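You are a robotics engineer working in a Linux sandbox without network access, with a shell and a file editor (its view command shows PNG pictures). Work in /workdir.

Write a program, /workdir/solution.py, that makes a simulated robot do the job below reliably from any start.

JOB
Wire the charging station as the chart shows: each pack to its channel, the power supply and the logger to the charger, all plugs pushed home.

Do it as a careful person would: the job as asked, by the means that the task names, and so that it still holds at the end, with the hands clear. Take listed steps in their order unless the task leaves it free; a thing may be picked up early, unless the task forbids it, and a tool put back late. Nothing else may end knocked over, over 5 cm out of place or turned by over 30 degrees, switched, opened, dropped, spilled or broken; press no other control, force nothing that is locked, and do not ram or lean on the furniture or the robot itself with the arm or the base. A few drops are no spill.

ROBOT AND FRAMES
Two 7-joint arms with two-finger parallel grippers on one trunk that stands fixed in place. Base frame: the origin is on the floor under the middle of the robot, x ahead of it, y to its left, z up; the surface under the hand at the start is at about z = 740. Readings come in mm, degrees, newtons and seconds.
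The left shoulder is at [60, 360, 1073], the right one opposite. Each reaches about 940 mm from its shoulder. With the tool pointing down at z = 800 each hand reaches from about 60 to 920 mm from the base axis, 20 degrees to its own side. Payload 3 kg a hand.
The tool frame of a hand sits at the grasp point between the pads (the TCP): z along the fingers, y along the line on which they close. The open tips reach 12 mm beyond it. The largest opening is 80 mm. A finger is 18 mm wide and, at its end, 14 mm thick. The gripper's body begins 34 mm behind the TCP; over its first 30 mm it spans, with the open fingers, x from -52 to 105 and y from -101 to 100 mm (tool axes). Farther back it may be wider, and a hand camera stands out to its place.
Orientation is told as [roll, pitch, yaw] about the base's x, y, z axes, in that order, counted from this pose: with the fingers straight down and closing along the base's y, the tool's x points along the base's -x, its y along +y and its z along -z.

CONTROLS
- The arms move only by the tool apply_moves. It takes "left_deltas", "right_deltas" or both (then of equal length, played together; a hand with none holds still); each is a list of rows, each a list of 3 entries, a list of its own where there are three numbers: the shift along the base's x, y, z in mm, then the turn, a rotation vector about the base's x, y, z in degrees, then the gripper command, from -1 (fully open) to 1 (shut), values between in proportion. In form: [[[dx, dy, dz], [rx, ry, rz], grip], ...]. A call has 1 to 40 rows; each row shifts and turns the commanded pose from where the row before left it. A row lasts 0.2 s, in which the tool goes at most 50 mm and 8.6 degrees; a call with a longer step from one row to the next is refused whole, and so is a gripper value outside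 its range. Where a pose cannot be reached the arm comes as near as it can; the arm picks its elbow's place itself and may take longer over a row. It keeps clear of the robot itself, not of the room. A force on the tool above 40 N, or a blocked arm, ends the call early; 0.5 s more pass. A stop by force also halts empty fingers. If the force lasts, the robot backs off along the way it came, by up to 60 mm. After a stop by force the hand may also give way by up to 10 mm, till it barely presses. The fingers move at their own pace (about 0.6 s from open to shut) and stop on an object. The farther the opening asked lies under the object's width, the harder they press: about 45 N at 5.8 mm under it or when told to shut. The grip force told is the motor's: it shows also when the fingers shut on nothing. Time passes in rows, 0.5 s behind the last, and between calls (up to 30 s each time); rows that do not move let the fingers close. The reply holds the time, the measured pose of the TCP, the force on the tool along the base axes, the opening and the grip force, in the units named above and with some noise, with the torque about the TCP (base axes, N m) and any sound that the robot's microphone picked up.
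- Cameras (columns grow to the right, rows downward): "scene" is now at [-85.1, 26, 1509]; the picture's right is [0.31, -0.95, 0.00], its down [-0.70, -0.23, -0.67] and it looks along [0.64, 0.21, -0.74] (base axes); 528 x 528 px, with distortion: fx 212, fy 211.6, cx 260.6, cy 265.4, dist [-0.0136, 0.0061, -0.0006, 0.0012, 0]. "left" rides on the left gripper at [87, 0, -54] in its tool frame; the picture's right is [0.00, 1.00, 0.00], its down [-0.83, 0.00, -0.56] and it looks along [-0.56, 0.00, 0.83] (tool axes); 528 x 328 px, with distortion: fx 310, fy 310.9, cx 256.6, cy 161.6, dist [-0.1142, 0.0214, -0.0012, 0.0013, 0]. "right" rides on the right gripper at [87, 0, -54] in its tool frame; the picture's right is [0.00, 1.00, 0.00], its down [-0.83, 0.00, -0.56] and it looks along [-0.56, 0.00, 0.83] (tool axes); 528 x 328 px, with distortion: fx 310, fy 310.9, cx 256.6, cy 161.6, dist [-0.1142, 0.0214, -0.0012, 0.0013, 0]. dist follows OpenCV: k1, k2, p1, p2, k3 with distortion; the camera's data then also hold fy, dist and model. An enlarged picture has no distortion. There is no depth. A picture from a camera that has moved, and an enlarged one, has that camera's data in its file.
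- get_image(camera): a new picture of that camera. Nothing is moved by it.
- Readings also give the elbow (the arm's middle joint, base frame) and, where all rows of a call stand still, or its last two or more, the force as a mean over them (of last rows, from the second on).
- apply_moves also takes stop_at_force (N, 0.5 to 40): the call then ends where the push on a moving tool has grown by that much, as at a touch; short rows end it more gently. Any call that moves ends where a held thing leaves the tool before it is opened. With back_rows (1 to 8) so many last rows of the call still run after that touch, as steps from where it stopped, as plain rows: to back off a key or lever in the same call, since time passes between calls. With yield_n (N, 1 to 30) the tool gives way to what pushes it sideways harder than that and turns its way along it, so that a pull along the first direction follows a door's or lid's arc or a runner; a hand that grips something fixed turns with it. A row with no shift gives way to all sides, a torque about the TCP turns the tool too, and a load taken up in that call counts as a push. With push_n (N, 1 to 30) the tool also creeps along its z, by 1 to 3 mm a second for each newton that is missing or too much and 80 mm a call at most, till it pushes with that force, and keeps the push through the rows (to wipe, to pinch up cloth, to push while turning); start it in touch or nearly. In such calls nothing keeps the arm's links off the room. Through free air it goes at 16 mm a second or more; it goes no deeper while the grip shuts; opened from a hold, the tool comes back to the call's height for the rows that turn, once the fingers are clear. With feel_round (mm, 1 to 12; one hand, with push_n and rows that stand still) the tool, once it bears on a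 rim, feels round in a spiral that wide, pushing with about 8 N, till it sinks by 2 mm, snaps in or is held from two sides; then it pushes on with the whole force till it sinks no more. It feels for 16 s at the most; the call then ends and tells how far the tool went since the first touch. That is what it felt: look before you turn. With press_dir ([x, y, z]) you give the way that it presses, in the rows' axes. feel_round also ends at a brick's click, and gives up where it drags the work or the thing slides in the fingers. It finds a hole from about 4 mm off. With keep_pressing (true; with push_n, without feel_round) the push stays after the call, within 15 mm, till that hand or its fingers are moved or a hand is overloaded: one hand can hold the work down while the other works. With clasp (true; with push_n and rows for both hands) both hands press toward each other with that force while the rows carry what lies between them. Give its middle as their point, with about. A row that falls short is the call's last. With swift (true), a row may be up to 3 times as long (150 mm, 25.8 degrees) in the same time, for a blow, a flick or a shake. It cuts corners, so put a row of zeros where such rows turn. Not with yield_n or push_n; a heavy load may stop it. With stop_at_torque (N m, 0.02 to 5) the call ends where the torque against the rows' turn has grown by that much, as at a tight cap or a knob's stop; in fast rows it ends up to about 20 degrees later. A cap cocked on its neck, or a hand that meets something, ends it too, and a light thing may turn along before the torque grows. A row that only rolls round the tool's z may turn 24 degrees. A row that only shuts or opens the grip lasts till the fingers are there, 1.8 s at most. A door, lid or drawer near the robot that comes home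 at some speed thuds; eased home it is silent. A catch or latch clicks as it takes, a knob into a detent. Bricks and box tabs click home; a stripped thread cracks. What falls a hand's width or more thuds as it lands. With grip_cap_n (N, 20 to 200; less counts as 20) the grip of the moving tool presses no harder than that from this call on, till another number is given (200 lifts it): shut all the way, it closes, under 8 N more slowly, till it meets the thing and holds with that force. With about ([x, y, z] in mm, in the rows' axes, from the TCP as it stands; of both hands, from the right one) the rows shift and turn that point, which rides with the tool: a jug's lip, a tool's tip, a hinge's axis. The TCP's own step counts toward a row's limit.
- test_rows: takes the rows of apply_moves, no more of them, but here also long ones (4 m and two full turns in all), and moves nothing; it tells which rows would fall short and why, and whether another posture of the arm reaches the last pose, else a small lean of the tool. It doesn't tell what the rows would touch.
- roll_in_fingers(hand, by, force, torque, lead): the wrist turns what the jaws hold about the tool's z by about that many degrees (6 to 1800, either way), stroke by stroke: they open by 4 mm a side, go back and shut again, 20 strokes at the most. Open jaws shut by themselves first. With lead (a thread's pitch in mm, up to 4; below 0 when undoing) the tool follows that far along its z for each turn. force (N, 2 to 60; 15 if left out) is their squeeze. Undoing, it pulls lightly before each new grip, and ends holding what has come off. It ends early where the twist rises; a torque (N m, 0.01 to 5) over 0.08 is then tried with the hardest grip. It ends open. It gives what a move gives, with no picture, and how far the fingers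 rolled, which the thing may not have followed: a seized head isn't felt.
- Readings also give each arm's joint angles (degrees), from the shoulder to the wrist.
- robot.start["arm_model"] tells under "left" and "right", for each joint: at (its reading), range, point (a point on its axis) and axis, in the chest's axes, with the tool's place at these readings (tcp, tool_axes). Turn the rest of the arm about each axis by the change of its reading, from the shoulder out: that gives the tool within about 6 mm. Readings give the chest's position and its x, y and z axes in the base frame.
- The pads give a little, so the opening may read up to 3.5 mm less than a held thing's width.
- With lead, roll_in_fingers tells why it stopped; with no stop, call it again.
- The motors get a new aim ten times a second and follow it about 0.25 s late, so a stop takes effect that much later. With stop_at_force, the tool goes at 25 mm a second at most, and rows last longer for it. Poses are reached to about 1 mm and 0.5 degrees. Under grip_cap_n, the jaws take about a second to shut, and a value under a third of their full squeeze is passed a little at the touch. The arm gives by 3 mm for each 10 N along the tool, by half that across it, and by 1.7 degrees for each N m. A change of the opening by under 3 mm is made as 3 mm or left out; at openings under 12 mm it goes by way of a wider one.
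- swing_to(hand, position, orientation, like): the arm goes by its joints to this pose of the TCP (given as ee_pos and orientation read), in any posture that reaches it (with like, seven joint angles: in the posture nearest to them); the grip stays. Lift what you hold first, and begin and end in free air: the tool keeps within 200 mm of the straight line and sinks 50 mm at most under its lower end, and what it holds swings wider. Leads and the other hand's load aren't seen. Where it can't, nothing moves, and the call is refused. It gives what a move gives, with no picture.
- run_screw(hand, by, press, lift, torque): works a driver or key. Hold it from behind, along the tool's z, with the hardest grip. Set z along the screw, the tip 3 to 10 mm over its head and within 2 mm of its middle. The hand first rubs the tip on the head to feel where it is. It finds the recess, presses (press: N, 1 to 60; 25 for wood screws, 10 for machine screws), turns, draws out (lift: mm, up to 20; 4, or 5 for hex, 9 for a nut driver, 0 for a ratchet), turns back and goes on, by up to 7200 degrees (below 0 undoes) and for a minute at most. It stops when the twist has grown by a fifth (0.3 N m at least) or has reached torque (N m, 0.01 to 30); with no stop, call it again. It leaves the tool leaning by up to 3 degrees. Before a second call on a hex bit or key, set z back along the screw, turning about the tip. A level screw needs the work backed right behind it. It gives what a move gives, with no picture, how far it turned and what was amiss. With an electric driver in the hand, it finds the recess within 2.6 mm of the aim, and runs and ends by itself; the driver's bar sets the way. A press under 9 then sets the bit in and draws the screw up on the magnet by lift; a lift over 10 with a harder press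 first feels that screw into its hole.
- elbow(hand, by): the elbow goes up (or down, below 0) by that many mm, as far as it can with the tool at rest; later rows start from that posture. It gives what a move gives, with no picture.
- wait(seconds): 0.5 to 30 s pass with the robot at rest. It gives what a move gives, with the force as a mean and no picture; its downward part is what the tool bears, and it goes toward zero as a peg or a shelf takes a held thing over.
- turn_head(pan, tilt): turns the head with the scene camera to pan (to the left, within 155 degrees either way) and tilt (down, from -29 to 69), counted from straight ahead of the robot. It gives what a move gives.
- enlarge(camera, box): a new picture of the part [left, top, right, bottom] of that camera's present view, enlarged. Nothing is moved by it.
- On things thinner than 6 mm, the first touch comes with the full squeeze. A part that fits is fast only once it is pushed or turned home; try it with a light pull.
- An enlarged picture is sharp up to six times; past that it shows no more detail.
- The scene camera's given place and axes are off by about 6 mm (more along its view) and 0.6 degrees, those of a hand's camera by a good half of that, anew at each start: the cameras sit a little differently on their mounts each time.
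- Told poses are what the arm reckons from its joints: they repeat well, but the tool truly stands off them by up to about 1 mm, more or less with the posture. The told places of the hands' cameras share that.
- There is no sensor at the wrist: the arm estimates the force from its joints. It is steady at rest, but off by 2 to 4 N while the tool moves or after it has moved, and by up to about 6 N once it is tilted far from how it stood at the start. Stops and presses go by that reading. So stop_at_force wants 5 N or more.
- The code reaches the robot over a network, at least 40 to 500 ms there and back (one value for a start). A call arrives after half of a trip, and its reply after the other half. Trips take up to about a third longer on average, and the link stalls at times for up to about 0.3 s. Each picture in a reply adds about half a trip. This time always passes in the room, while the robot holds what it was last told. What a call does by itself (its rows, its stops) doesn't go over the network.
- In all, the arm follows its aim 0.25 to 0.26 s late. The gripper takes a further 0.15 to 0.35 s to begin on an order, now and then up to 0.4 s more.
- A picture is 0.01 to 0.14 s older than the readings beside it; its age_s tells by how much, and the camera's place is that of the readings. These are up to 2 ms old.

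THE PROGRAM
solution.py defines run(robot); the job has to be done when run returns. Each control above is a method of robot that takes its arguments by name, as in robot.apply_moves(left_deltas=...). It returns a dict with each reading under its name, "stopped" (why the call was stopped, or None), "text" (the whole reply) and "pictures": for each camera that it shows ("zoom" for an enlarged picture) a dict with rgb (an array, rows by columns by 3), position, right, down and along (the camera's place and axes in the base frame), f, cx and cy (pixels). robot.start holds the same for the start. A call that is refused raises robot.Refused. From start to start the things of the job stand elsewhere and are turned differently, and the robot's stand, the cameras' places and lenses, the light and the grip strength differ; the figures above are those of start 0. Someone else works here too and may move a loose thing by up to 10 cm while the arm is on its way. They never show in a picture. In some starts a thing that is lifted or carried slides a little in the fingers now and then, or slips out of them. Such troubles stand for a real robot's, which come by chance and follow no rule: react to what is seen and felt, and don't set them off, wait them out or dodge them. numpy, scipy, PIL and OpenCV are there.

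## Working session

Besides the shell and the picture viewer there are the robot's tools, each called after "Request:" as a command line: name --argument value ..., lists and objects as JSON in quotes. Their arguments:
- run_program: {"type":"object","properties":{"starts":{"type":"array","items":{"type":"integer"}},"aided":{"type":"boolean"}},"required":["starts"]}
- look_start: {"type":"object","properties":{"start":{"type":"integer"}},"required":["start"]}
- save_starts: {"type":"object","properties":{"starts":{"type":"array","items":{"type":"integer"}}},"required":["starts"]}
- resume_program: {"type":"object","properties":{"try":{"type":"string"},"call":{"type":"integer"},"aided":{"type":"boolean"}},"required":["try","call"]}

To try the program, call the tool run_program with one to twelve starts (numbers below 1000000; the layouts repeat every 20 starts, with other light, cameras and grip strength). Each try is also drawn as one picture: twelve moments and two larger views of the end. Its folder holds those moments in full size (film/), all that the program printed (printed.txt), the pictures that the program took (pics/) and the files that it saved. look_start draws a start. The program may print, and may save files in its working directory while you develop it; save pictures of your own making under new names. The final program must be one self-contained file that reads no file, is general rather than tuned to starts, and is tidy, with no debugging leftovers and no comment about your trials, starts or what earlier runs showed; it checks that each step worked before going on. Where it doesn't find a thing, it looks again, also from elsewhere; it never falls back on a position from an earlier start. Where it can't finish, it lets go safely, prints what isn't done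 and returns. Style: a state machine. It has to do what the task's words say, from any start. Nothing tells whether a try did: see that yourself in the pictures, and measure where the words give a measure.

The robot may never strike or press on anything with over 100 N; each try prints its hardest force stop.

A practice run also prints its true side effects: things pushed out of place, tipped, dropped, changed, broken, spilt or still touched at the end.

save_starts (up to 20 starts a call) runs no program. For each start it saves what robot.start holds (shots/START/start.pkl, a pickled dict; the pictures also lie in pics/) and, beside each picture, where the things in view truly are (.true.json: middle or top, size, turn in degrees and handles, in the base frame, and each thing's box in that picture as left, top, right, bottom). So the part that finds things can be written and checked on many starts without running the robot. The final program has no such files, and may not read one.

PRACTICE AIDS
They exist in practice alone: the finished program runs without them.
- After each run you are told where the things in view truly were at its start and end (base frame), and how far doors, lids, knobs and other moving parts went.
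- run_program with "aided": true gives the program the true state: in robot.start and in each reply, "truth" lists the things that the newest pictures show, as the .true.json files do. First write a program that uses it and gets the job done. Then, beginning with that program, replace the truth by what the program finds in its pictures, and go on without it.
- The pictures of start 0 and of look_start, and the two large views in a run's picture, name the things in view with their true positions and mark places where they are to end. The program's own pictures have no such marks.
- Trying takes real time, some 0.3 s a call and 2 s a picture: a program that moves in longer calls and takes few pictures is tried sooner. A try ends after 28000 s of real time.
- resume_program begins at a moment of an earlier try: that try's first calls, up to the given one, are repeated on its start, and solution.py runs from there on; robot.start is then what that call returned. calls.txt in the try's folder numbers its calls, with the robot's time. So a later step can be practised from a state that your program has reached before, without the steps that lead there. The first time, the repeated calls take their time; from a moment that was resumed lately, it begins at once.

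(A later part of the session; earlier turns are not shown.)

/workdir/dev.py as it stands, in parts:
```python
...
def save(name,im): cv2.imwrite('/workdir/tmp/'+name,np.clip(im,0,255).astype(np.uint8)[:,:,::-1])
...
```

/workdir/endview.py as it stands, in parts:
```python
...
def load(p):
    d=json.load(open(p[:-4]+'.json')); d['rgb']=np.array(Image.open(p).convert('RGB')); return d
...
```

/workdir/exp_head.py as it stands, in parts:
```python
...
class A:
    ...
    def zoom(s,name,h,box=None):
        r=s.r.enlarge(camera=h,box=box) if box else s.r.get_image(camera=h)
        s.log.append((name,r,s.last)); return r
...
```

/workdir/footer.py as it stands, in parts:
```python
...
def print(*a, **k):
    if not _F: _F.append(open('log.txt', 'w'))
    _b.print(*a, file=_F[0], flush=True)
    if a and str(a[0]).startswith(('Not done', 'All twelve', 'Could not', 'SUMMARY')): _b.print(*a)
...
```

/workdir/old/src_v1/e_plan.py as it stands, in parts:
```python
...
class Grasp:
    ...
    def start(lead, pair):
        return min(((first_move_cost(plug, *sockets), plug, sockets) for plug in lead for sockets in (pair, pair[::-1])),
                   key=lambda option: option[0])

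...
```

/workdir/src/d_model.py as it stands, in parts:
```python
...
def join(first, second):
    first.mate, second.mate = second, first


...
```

View /workdir/tmp/m1.png

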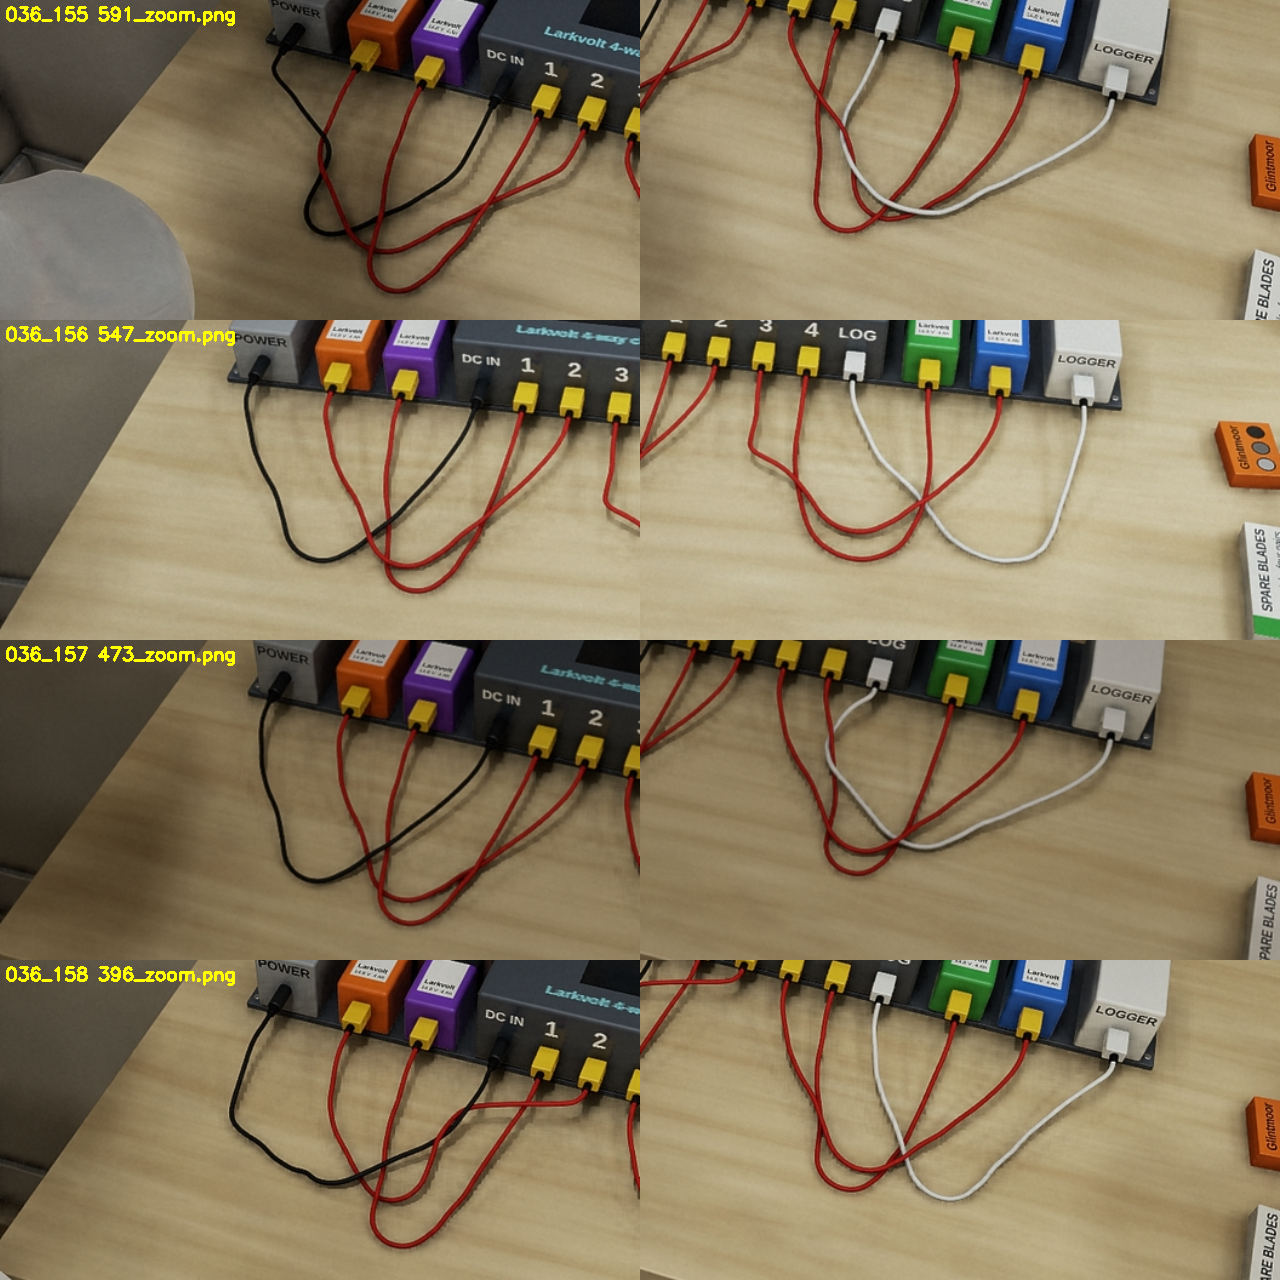

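View /workdir/tmp/m2.png

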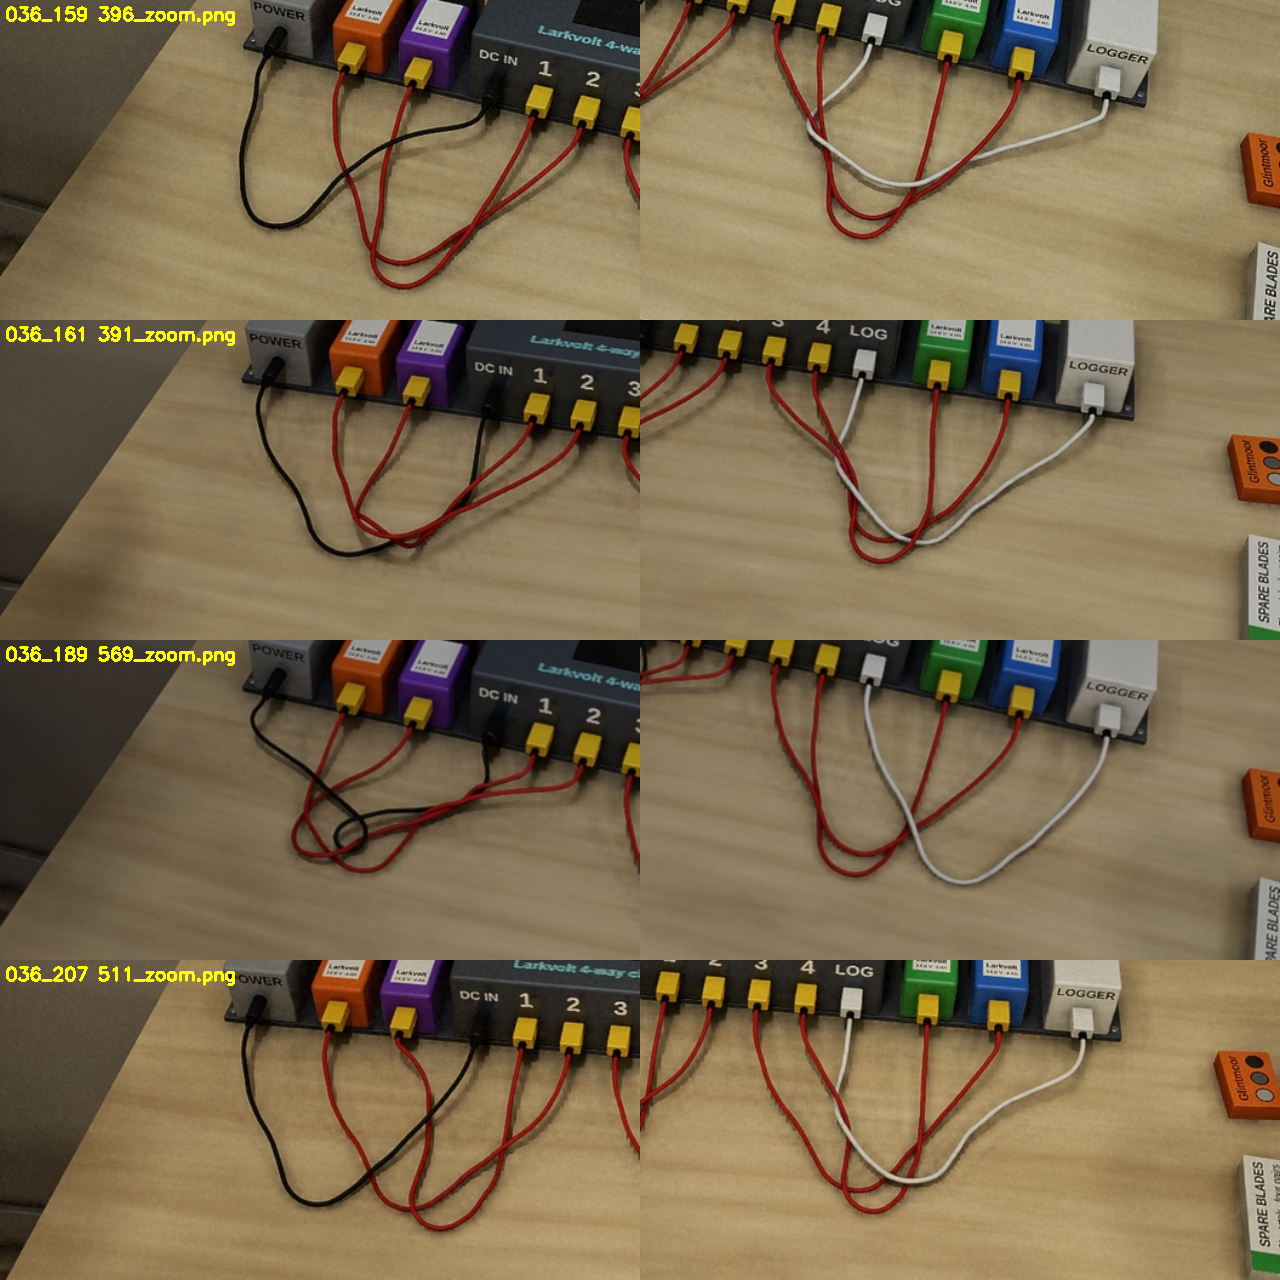

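View /workdir/tmp/m3.png

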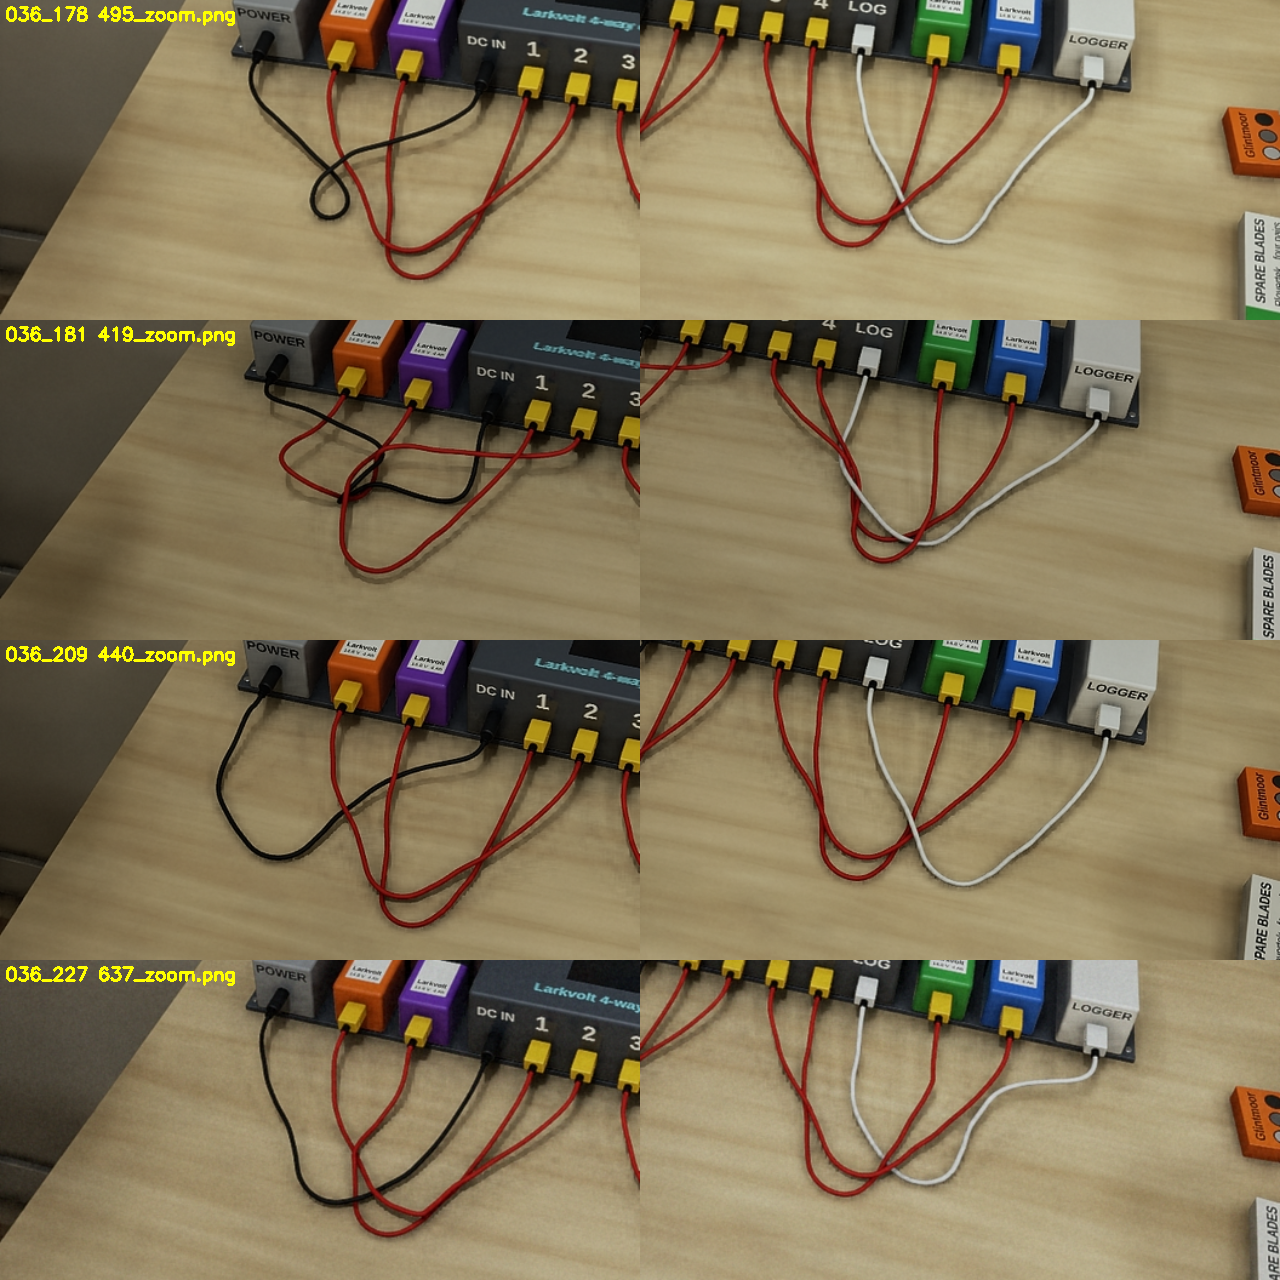

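```bash
cd /workdir && python3 - <<'E'
import glob,json,cv2,numpy as np
from PIL import Image
fs=sorted(glob.glob('runs/036_start161/pics/*zoom.png'),key=lambda f:int(f.split('/')[-1].split('_')[0]))
zs=[f for f in fs if json.load(open(f[:-4]+'.json'))['position'][2]>1400][4::2]
print(zs)
ims=[]
for f in zs[:12]:
    im=cv2.resize(np.array(Image.open(f).convert('RGB'))[100:400,150:528],(426,338),interpolation=cv2.INTER_CUBIC); cv2.putText(im,f.split('/')[-1],(5,20),0,0.6,(255,255,0),2); ims.append(im)
while len(ims)%3: ims.append(ims[0]*0)
Image.fromarray(np.vstack([np.hstack(ims[i:i+3]) for i in range(0,len(ims),3)])).save('tmp/m1.png')
im=np.array(Image.open(zs[-1]).convert('RGB'))[130:320,250:510]
Image.fromarray(cv2.resize(im,None,fx=4.5,fy=4.5,interpolation=cv2.INTER_CUBIC)).save('tmp/m2.png')
E
grep -h -B1 "GAUGE: the .* hand did not get there" runs/02[6-9]_*/log.txt runs/03[04]_*/log.txt | grep -v "^GAUGE\|^--" | sed -E 's/.*J [-0-9 ]+//' | cut -c1-150 | sed -E 's/row [0-9]+/row N/' | sort | uniq -c | sort -rn | head
```

```text
['runs/036_start161/pics/054_zoom.png', 'runs/036_start161/pics/075_zoom.png', 'runs/036_start161/pics/096_zoom.png', 'runs/036_start161/pics/116_zoom.png', 'runs/036_start161/pics/135_zoom.png', 'runs/036_start161/pics/154_zoom.png', 'runs/036_start161/pics/171_zoom.png', 'runs/036_start161/pics/189_zoom.png', 'runs/036_start161/pics/207_zoom.png', 'runs/036_start161/pics/228_zoom.png', 'runs/036_start161/pics/245_zoom.png', 'runs/036_start161/pics/262_zoom.png', 'runs/036_start161/pics/283_zoom.png', 'runs/036_start161/pics/303_zoom.png', 'runs/036_start161/pics/391_zoom.png']
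      1 stopped in row N (right hand): the force on the tool passed its limit at 40 N (the reading ['stops so far: 1, the hardest at 40 N', 'stopped in row 6 
      1 stopped in row N (left hand): the held thing left the tool; the commanded pose is now the  ['stopped in row 8 (left hand): the held thing left the too
```

View /workdir/tmp/m1.png

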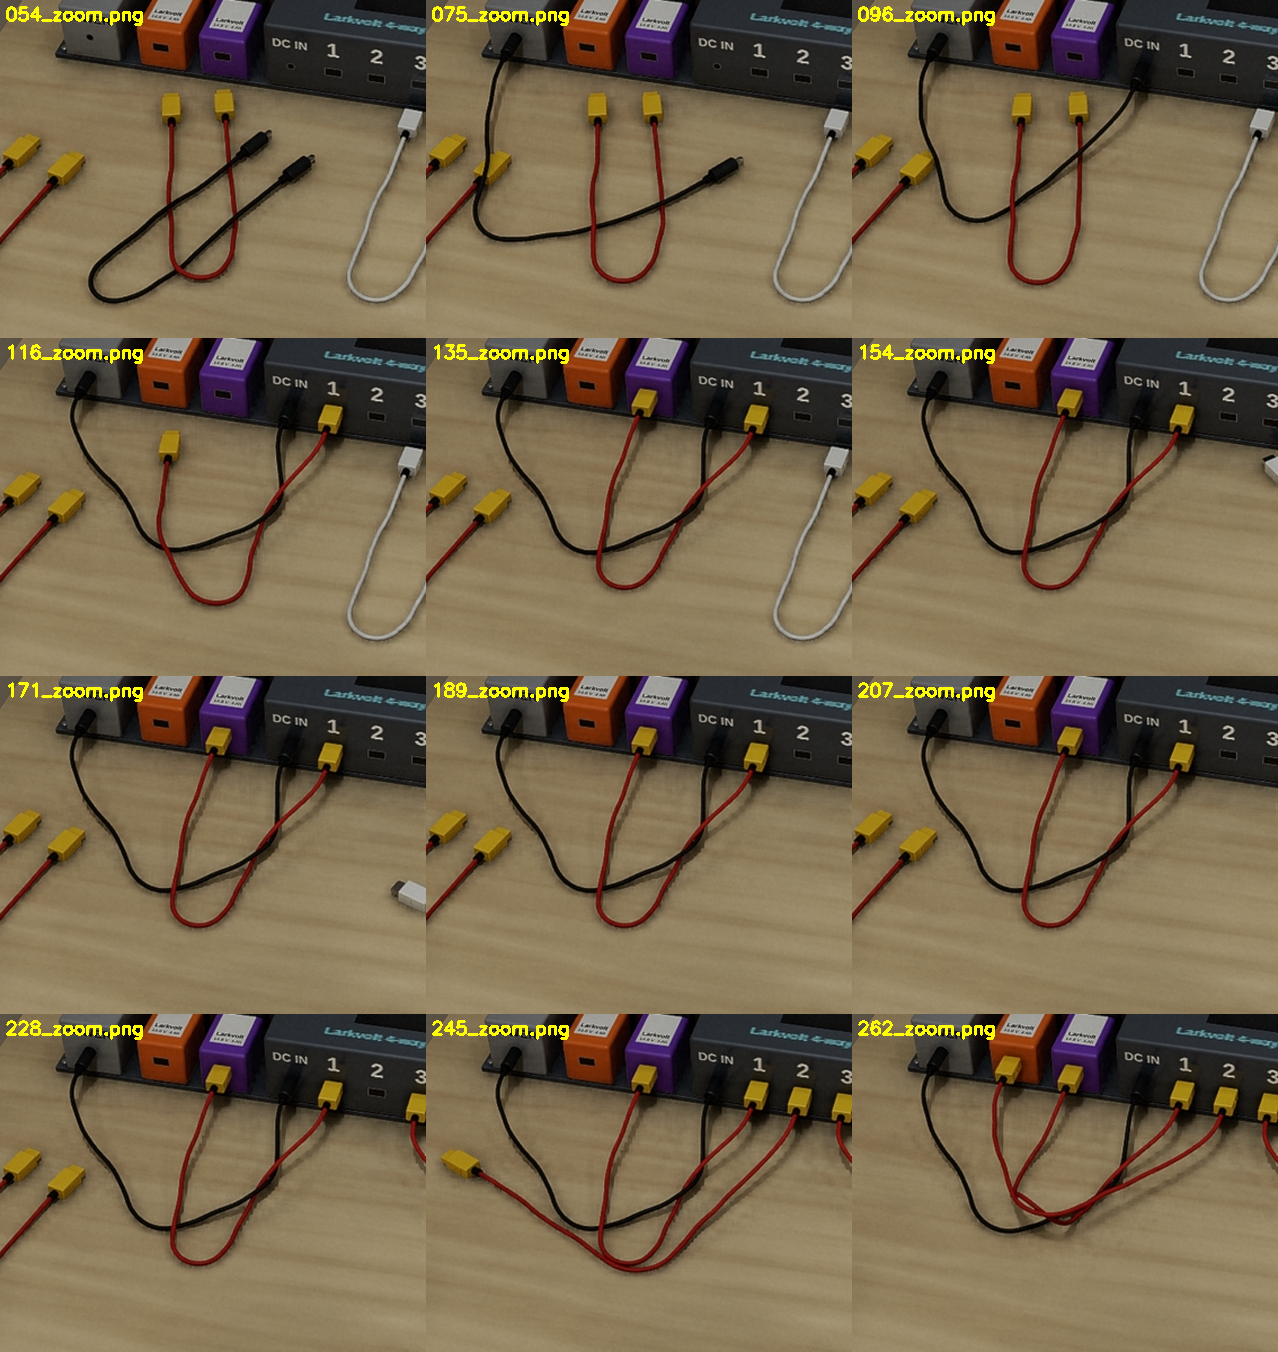

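View /workdir/tmp/m2.png

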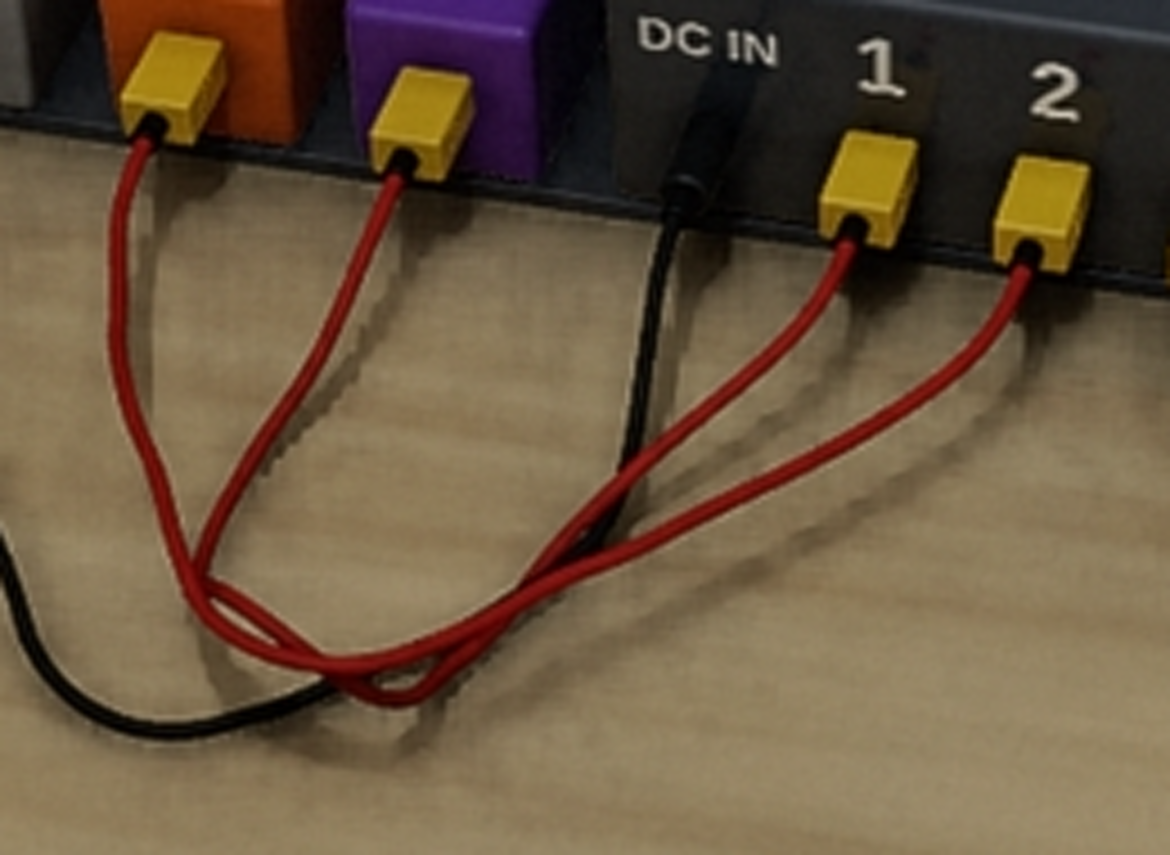

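```bash
cd /workdir && grep -hE "^[A-Z_]+: " runs/02[6-9]_*/log.txt runs/03[04]_*/log.txt | sed -E 's/(yellow|white|black|left|right)/X/' | sort | uniq -c | sort -rn; ls -d runs/02[6-9]_* runs/03[04]_* | wc -l; grep -l "held thing left" runs/02[6-9]_*/log.txt runs/03[04]_*/log.txt | wc -l;  grep -H "held thing left" runs/02[6-9]_*/log.txt runs/03[04]_*/log.txt | cut -c1-150
python3 - <<'E'
import re
for tag in ['035_start148','036_start155','036_start159','036_start207','036_start209']:
    L=[l.split() for l in open(f'/workdir/runs/{tag}/calls.txt')]
    s=''.join({'apply_moves':'m','get_image':'G','enlarge':'E','elbow':'b','swing_to':'s'}.get(l[3],'?') for l in L)
    print(tag); 
    for m in re.finditer(r'(?<=EE)(.*?)EE',s[47:]): print('  ',m.start()+48,m.group(1),end=';')
    print()
E
```

```text
     27 PINCH: the fingers did not get a clean hold of the X lead
     24 TAKE: something is in the way of the X plug
     19 APPROACH: the cord of the X plug is not where it was
     16 PINCH: something is in the way of the X plug
     10 PRESS: a X plug has come out
      8 TAKE: the fingers did not get a clean hold of the X lead
      7 APPROACH: the X plug is not where it was
      3 PRESS: the fingers did not get round the seated X plug
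      2 GAUGE: the X hand did not get there
      1 INSERT: the X plug slipped out
68
4
runs/026_start89/log.txt:   c413 t817.0 l n30 [-106.7  107.3   22.1] y-13 p-11.9 w 0.0 F [1.1, 1.4, 1.3] J 48 38 -27 126 64 15 -48 {'stop_at_force': 6
runs/026_start90/log.txt:   c182 t333.9 l n10 [-19.9 300.9  49.3] y-1 p-10.2 w 0.0 F [-0.5, 0.6, -2.5] J -38 42 30 114 -43 24 22 {'push_n': 28, 'feel_
runs/030_start120/log.txt:   c228 t449.5 l n40 [-103.6  -93.    18.4] y50 p-0.0 w 0.0 F [-0.1, -2.6, 1.9] J 33 45 -8 102 10 34 69 {'stop_at_force': 6}
runs/030_start122/log.txt:   c162 t309.4 l n10 [-76.2 -51.1  61.3] y-2 p-14.8 w 0.0 F [-0.8, -1.4, 1.0] J 37 36 -10 117 -4 14 31  stopped in row 8 (le
035_start148
   50 mGmGmmmmmm;   62 mGmGmmmEmmmmmm;   78 mGmGmmmEmmmmmm;   94 mGmGmmmEmmmmmm;   110 mGmmmmmmmmmm;   124 mGmGmmmEmmmmmm;   140 mGmGmmmEmmmmmm;   156 mGmGmmmEmmmmmm;   172 mGmGmmmEmmmmmmm;   189 mGmGmmmEmmmmmm;   205 mGmmmmmmmmm;   218 mGmGmmmEmmmmmm;   234 mGmGmmmEmmmmmm;   250 mGmmmmmmmmm;   263 mGmGmmmEmmmmmm;   279 mGmGmmmEmmmmmm;   295 mmmmmmmmmmmmmmmmmmmmmmmmmmmmmmmmmmmmmmmmmmmmmmmmmmmmmmmmmmmmmmmmmmmmmmmmmmmmmmm;
036_start155
   50 mGmGmmmEmmmmmm;   66 mGmGmmmEmmmmmm;   82 mGmGmmmEmmmmmm;   98 mGmGmmmmmmmmEmmmmmm;   119 mGmmmmmmmmm;   132 mGmGmmmmmm;   144 mGmmmmmmmmmm;   158 mGmGmmmmmmmmEmmmmmm;   179 mGmGmmmEmmmmmm;   195 mGmGmmmEmmmmmm;   211 mGmGmmmEmmmmmm;   227 mGmGmmmmmmmmEmmmmmEmmmmmm;   254 mGmGmmmmmmmmEmmmmmm;   275 mGmGmmmEmmmmmm;   291 mGmmmmmmmmm;   304 mGmmmmmmmmmm;   318 mGmGmmmmmmmmEmmmmmm;   339 mmmmmmmmmmmmmmmmmmmmmEmmmmmm;   369 mmmmmmmmmmmmmmmmmmmmmmmmmmmmmmmmmmmmmmmmmmmmmmmmmmmmmmmmmmmmmmmmmmmmmmmmmmmmmEmmmmmm;   455 mmmmmmmmmmmmmmmmmmmmmmmmmmmmmmmmmmmmmmmmmmmmmmmmmmmmmmmmmmmmmmmmmmmmmmmmmmmmmmmb;
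036_start159
   50 mGmGmmmEmmmmmm;   66 mGmGmmmEmmmmmm;   82 mGmGmmmEmmmmmm;   98 mGmGmmmEmmmmmmm;   115 mGmGmmmEmmmmmm;   131 mGmGmmmmmmEmmmmmm;   150 mGmGmmmEmmmmmm;   166 mGmGmmmEmmmmmm;   182 mGmGmmmmmmmmm;   197 mGmGmmmEmmmmmm;   213 mGmGmmmEmmmmmm;   229 mGmGmmmEmmmmmm;   245 mGmGmmmmmmmmEmmmmmm;   266 mmmmmmmmmmmmmmmmmmmmmmmmmmmmmmmmmmmmmmmmmmmmmmmmmmmmmmmmmmmmmmmmmmmmmmmmmmmmmmmmm;
036_start207
   50 mGmGmmmEmmmmmm;   66 mGmGmmmmmEmmmmmm;   84 mGmGmmmEmmmmmm;   100 mGmGmmmmmmmmEmmmmmm;   121 mGmGmmmEmmmmmm;   137 mGmGmmmmmmmm;   151 mGmGmmmEmmmmmm;   167 mGmGmmmEmmmmmm;   183 mGmGmmmEmmmmmm;   199 mGmGmmmmmEmmmmmm;   217 mGmGmmmEmmmmmm;   233 mGmGmmmmmmmmEmmmmmm;   254 mGmGmmmmmmmmEmmmmmm;   275 mGmmmmmmmmmm;   289 mGmGmmmmmmmm;   303 mGmmmmmmmm;   315 mmmmmmmmmmmb;   329 mGmGmmmmmm;   341 mGmGmmmmmmEmmmmmmm;   361 mGmGmmmEmmmmmm;   377 mmmmmmmmmmmmmmmmmmmmmmmmmmmmmmmmmmmmmmmmmmmmmmmmmmmmmmmmmmmmmmmmmmmmmmmmmmmmmmmmm;
036_start209
   50 mGmGmmmEmmmmmmEmmmmmm;   73 mGmGmmmEmmmmmm;   89 mGmGmmmEmmmmmm;   105 mGmGmmmEmmmmmmm;   122 mGmGmmmEmmmmmm;   138 mGmGmmmEmmmmmm;   154 mGmmmmmmmmmm;   168 mGmGmmmEmmmmmm;   184 mGmGmmmmmEmmmmmm;   202 mGmGmmmmmm;   214 mGmGmmmEmmmmmm;   230 mGmmmmmmmmmm;   244 mGmGmmmmmmmmEmmmmmm;   265 mGmmmmmmmmmm;   279 mGmGmmmEmmmmmm;   295 mGmGmmmEmmmmmm;   311 mmmmmmmmmmmmmmmmmmmmmmmmmmmmmmmmmmmmmmmmmmmmmmmmmmmmmmmmmmmmmmmmmmmmmmmmmmmmmmmmm;
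```

```bash
cd /workdir && python3 - <<'E'
import glob,json,cv2,numpy as np
from PIL import Image
rows=[]
for tag,c0 in [('035_start148',50),('036_start155',132),('036_start159',182),('036_start207',329),('036_start209',202)]:
    L=[l.split() for l in open(f'runs/{tag}/calls.txt')]
    npic=sum(l[3] in('get_image','enlarge') for l in L[:c0-1])
    fs=sorted([f for f in glob.glob(f'runs/{tag}/pics/*.png') if not f.split('/')[-1].startswith('000')],key=lambda f:int(f.split('/')[-1].split('_')[0]))
    sel=fs[npic-2:npic+4]
    print(tag,[f.split('/')[-1] for f in sel],[(l[0],l[1]) for l in L[c0-1:c0+11]])
    hand=json.load(open(sel[3][:-4]+'.json')); print('   ',hand['position'])
    k=0 if hand['position'][1]>130 else 1
    ims=[cv2.resize(np.array(Image.open(f).convert('RGB')),(w,280)) for f,w in ((sel[k],280),(sel[2],400),(sel[3],400),(sel[4+k],280))]
    rows.append(np.hstack(ims))
Image.fromarray(np.vstack(rows)).save('tmp/m.png')
E
grep -lE "held thing left" runs/*/log.txt | wc -l; grep -HE "held thing left" runs/01[6-9]*/log.txt runs/02[0-5]*/log.txt | cut -c1-140
```

```text
035_start148 ['057_zoom.png', '058_zoom.png', '061_right.png', '063_right.png', '072_zoom.png', '073_zoom.png'] [('50', '70.4'), ('51', '70.7'), ('52', '73.2'), ('53', '73.5'), ('54', '78.9'), ('55', '80.5'), ('56', '82.1'), ('57', '83.7'), ('58', '86.4'), ('59', '89.5'), ('60', '89.8'), ('61', '90.3')]
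    [451.1, -97.7, 846.9]
036_start155 ['159_zoom.png', '160_zoom.png', '163_left.png', '165_left.png', '173_zoom.png', '174_zoom.png'] [('132', '259.4'), ('133', '259.6'), ('134', '262.1'), ('135', '262.3'), ('136', '267.6'), ('137', '269.1'), ('138', '271.3'), ('139', '272.8'), ('140', '275.5'), ('141', '277.6'), ('142', '277.8'), ('143', '278.2')]
    [386.3, 336.3, 845.7]
036_start159 ['217_zoom.png', '218_zoom.png', '220_left.png', '223_left.png', '234_zoom.png', '235_zoom.png'] [('182', '389.6'), ('183', '389.9'), ('184', '392.5'), ('185', '392.9'), ('186', '395.7'), ('187', '399.6'), ('188', '401.2'), ('189', '403.6'), ('190', '405.2'), ('191', '406.9'), ('192', '408.5'), ('193', '411.3')]
    [483.7, -13.6, 845.4]
036_start207 ['374_zoom.png', '375_zoom.png', '377_left.png', '379_left.png', '386_zoom.png', '387_zoom.png'] [('329', '677.0'), ('330', '677.1'), ('331', '679.6'), ('332', '679.7'), ('333', '684.6'), ('334', '686.0'), ('335', '687.9'), ('336', '689.4'), ('337', '692.1'), ('338', '695.3'), ('339', '695.5'), ('340', '695.8')]
    [520.1, 199.9, 845.2]
036_start209 ['235_zoom.png', '236_zoom.png', '239_left.png', '241_left.png', '248_zoom.png', '249_zoom.png'] [('202', '382.4'), ('203', '382.4'), ('204', '384.6'), ('205', '384.7'), ('206', '389.8'), ('207', '391.0'), ('208', '392.5'), ('209', '393.9'), ('210', '396.4'), ('211', '399.0'), ('212', '399.0'), ('213', '399.1')]
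    [535.4, 395.2, 847.2]
12
runs/016_start57/log.txt:   c175 t307.9 l n9 [-54.7 -73.5  61.9] y-0 p-21.0 w 0.0 F [-0.5, 2.0, 0.2]  stopped in row 8 (left hand): the held
runs/016_start58/log.txt:   c291 t590.6 l n8 [-103.4   54.2   49.7] y-43 p-2.3 w 0.0 F [-1.0, 1.1, -0.4]  stopped in row 2 (left hand): the 
runs/016_start60/log.txt:   c86 t134.7 l n24 [-24.6  99.3  42.6] y0 p-20.0 w 0.0 F [0.2, 0.0, -1.0] {'stop_at_force': 24} stopped in row 5 (
runs/017_start63/log.txt:   c169 t359.7 l n10 [-32.4 102.8  48.1] y0 p-24.2 w 0.0 F [-0.3, 0.7, -1.5] {'push_n': 28, 'feel_round': 4} stoppe
runs/017_start73/log.txt:   c149 t269.7 l n10 [-22.7 291.6  43.6] y0 p-10.0 w 0.0 F [-1.2, 0.3, 4.4] {'push_n': 28, 'feel_round': 4} stopped
runs/020_start75/log.txt:   c180 t328.2 l n3 [-64.7  26.   24.8] y-17 p-5.6 w 0.0 F [-1.0, 0.4, 0.9] J -117 -38 139 134 68 24 -53  stopped i
runs/020_start81/log.txt:   c125 t255.3 l n40 [-113.2  156.5   20.3] y19 p0.2 w 0.0 F [0.4, -0.3, -1.0] J 6 42 -3 107 4 31 20 {'stop_at_forc
runs/020_start86/log.txt:   c88 t183.7 l n10 [-3.8 95.6 49.7] y-0 p-12.1 w 0.0 F [-0.9, 1.3, 0.9] J 44 37 -26 122 38 16 -12 {'push_n': 28, '
```

View /workdir/tmp/m.png

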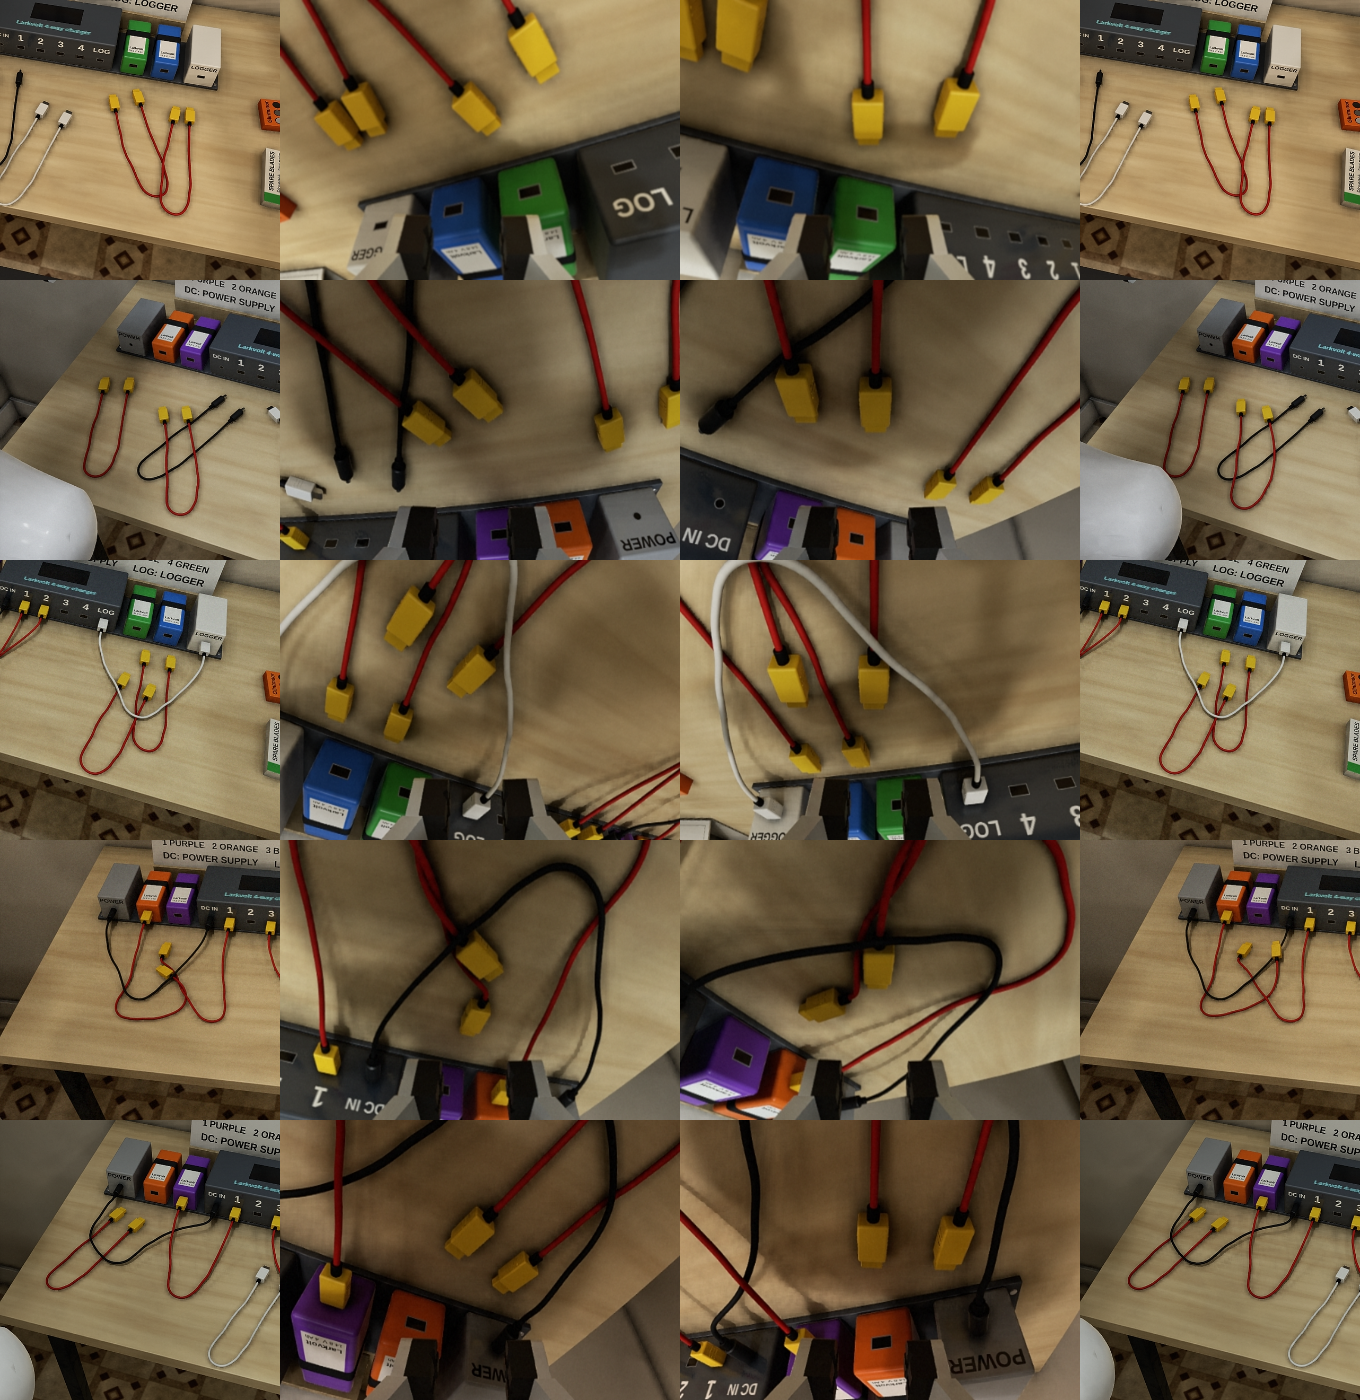

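```bash
cd /workdir && cat > solution.py <<'E'
def run(robot):
    print(robot.start['text'])
E
```

```text
(no output)
```

Request:
resume_program --try "035_start148" --call 55

```text
start 148: the program ran to its end; ended at 81 s after 0 calls; force stops 0; side effects: charge lead3 b is still touched; picture: runs/037_start148/film.png
truly, at the start (base frame, mm): black power lead middle [422.0, 186.0, 743.0]; black power plug middle [540.0, 223.0, 746.0], turned -84.0 degrees; black power plug middle [545.0, 176.0, 746.0], turned -84.0 degrees; red charging lead middle [344.0, 403.0, 743.0]; yellow charging plug middle [464.0, 426.0, 746.0], turned -91.0 degrees; yellow charging plug middle [464.0, 378.0, 746.0], turned -91.0 degrees; red charging lead middle [379.0, 322.0, 743.0]; yellow charging plug middle [501.0, 333.0, 746.0], turned -96.0 degrees; yellow charging plug middle [496.0, 285.0, 746.0], turned -96.0 degrees; red charging lead middle [422.0, -81.0, 743.0]; yellow charging plug middle [522.0, -15.0, 746.0], turned -73.0 degrees; yellow charging plug middle [546.0, -59.0, 746.0], turned -69.0 degrees; red charging lead middle [401.0, -142.0, 744.0]; yellow charging plug middle [519.0, -131.0, 746.0], turned -96.0 degrees; yellow charging plug middle [522.0, -159.0, 746.0], turned -88.0 degrees; white data lead middle [354.0, 121.0, 743.0]
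truly, at the end (base frame, mm): black power lead middle [422.0, 186.0, 743.0]; black power plug middle [540.0, 223.0, 746.0], turned -84.0 degrees; black power plug middle [545.0, 176.0, 746.0], turned -84.0 degrees; red charging lead middle [344.0, 403.0, 743.0]; yellow charging plug middle [464.0, 426.0, 746.0], turned -91.0 degrees; yellow charging plug middle [464.0, 378.0, 746.0], turned -91.0 degrees; red charging lead middle [379.0, 322.0, 743.0]; yellow charging plug middle [501.0, 333.0, 746.0], turned -96.0 degrees; yellow charging plug middle [496.0, 285.0, 746.0], turned -96.0 degrees; red charging lead middle [422.0, -81.0, 743.0]; yellow charging plug middle [522.0, -15.0, 746.0], turned -73.0 degrees; yellow charging plug middle [546.0, -60.0, 746.0], turned -70.0 degrees; red charging lead middle [401.0, -142.0, 744.0]; yellow charging plug middle [519.0, -131.0, 746.0], turned -96.0 degrees; white data lead middle [354.0, 121.0, 743.0]; white data plug middle [477.0, 114.0, 746.0], turned -104.0 degrees
t: 80.5
left_ee_pos: [461.2, 569.9, 1030.0]
left_orientation: [-0.1, 0.0, -0.2]
left_wrist_force: [-0.7, -1.3, -2.2]
left_mean force: [-0.8, -1.19, -2.19]
left_wrist_torque: [0.13, -0.07, 0.13]
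left_width: 79.8
left_finger_force: 0.0
left_joint angles: [9.8, -16.6, -36.4, 139.6, -11.9, 54.5, -18.7]
left_elbow: [41.9, 413.2, 1395.0]
right_ee_pos: [540.7, -63.0, 754.5]
right_orientation: [-0.2, -15.0, 21.1]
right_wrist_force: [-0.1, -0.3, 0.7]
right_mean force: [-0.24, -0.15, 0.73]
right_wrist_torque: [0.01, -0.1, -0.01]
right_width: 16.2
right_finger_force: 34.1
right_joint angles: [32.3, 35.5, -3.5, 128.9, -23.2, 1.0, 31.8]
right_elbow: [273.9, -229.9, 1283.0]
right joints allow a turn about the tool's z of: [160.0, -280.0]
chest position: [-0.1, -0.2, 1073.0]
chest axes: [[1.0, 0.0, 0.0], [0.0, 1.0, 0.0], [0.0, 0.0, 1.0]]
head pan, tilt: [12.4, 55.8]
```

Request:
resume_program --try "035_start148" --call 56

```text
start 148: the program ran to its end; ended at 83 s after 0 calls; force stops 0; side effects: charge lead3 b is still touched; picture: runs/038_start148/film.png
truly, at the start (base frame, mm): black power lead middle [422.0, 186.0, 743.0]; black power plug middle [540.0, 223.0, 746.0], turned -84.0 degrees; black power plug middle [545.0, 176.0, 746.0], turned -84.0 degrees; red charging lead middle [344.0, 403.0, 743.0]; yellow charging plug middle [464.0, 426.0, 746.0], turned -91.0 degrees; yellow charging plug middle [464.0, 378.0, 746.0], turned -91.0 degrees; red charging lead middle [379.0, 322.0, 743.0]; yellow charging plug middle [501.0, 333.0, 746.0], turned -96.0 degrees; yellow charging plug middle [496.0, 285.0, 746.0], turned -96.0 degrees; red charging lead middle [422.0, -81.0, 743.0]; yellow charging plug middle [522.0, -15.0, 746.0], turned -73.0 degrees; yellow charging plug middle [546.0, -59.0, 746.0], turned -69.0 degrees; red charging lead middle [401.0, -142.0, 744.0]; yellow charging plug middle [519.0, -131.0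, 746.0], turned -96.0 degrees; yellow charging plug middle [522.0, -159.0, 746.0], turned -88.0 degrees; white data lead middle [354.0, 121.0, 743.0]
truly, at the end (base frame, mm): black power lead middle [422.0, 186.0, 743.0]; black power plug middle [540.0, 223.0, 746.0], turned -84.0 degrees; red charging lead middle [344.0, 403.0, 743.0]; yellow charging plug middle [464.0, 426.0, 746.0], turned -91.0 degrees; yellow charging plug middle [464.0, 378.0, 746.0], turned -91.0 degrees; red charging lead middle [379.0, 322.0, 743.0]; yellow charging plug middle [501.0, 333.0, 746.0], turned -96.0 degrees; yellow charging plug middle [496.0, 285.0, 746.0], turned -96.0 degrees; red charging lead middle [424.0, -85.0, 753.0]; yellow charging plug middle [522.0, -15.0, 746.0], turned -73.0 degrees; yellow charging plug middle [552.0, -100.0, 793.0], turned -91.0 degrees; red charging lead middle [400.0, -146.0, 745.0]; yellow charging plug middle [519.0, -131.0, 746.0], turned -93.0 degrees; yellow charging plug middle [522.0, -159.0, 746.0], turned -88.0 degrees; white data lead middle [354.0, 121.0, 743.0]; white data plug middle [477.0, 114.0, 746.0], turned -104.0 degrees
t: 82.6
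left_ee_pos: [461.2, 570.0, 1029.9]
left_orientation: [-0.1, 0.0, -0.2]
left_wrist_force: [-1.0, -1.1, -2.0]
left_wrist_torque: [0.07, -0.07, 0.16]
left_width: 79.8
left_finger_force: 0.1
left_joint angles: [9.8, -16.6, -36.4, 139.6, -11.9, 54.5, -18.7]
left_elbow: [42.0, 412.8, 1395.0]
right_ee_pos: [545.7, -100.5, 802.1]
right_orientation: [0.1, -15.3, -0.3]
right_wrist_force: [-1.2, 0.3, -1.2]
right_wrist_torque: [0.08, -0.14, -0.1]
right_width: 16.2
right_finger_force: 34.5
right_joint angles: [39.3, 26.9, -11.8, 134.0, -18.2, 6.7, 47.4]
right_elbow: [236.9, -237.1, 1318.2]
right joints allow a turn about the tool's z of: [130.0, -290.0]
chest position: [-0.2, -0.1, 1073.0]
chest axes: [[1.0, 0.0, 0.0001], [0.0, 1.0, -0.0001], [-0.0001, 0.0001, 1.0]]
head pan, tilt: [12.4, 55.8]
```

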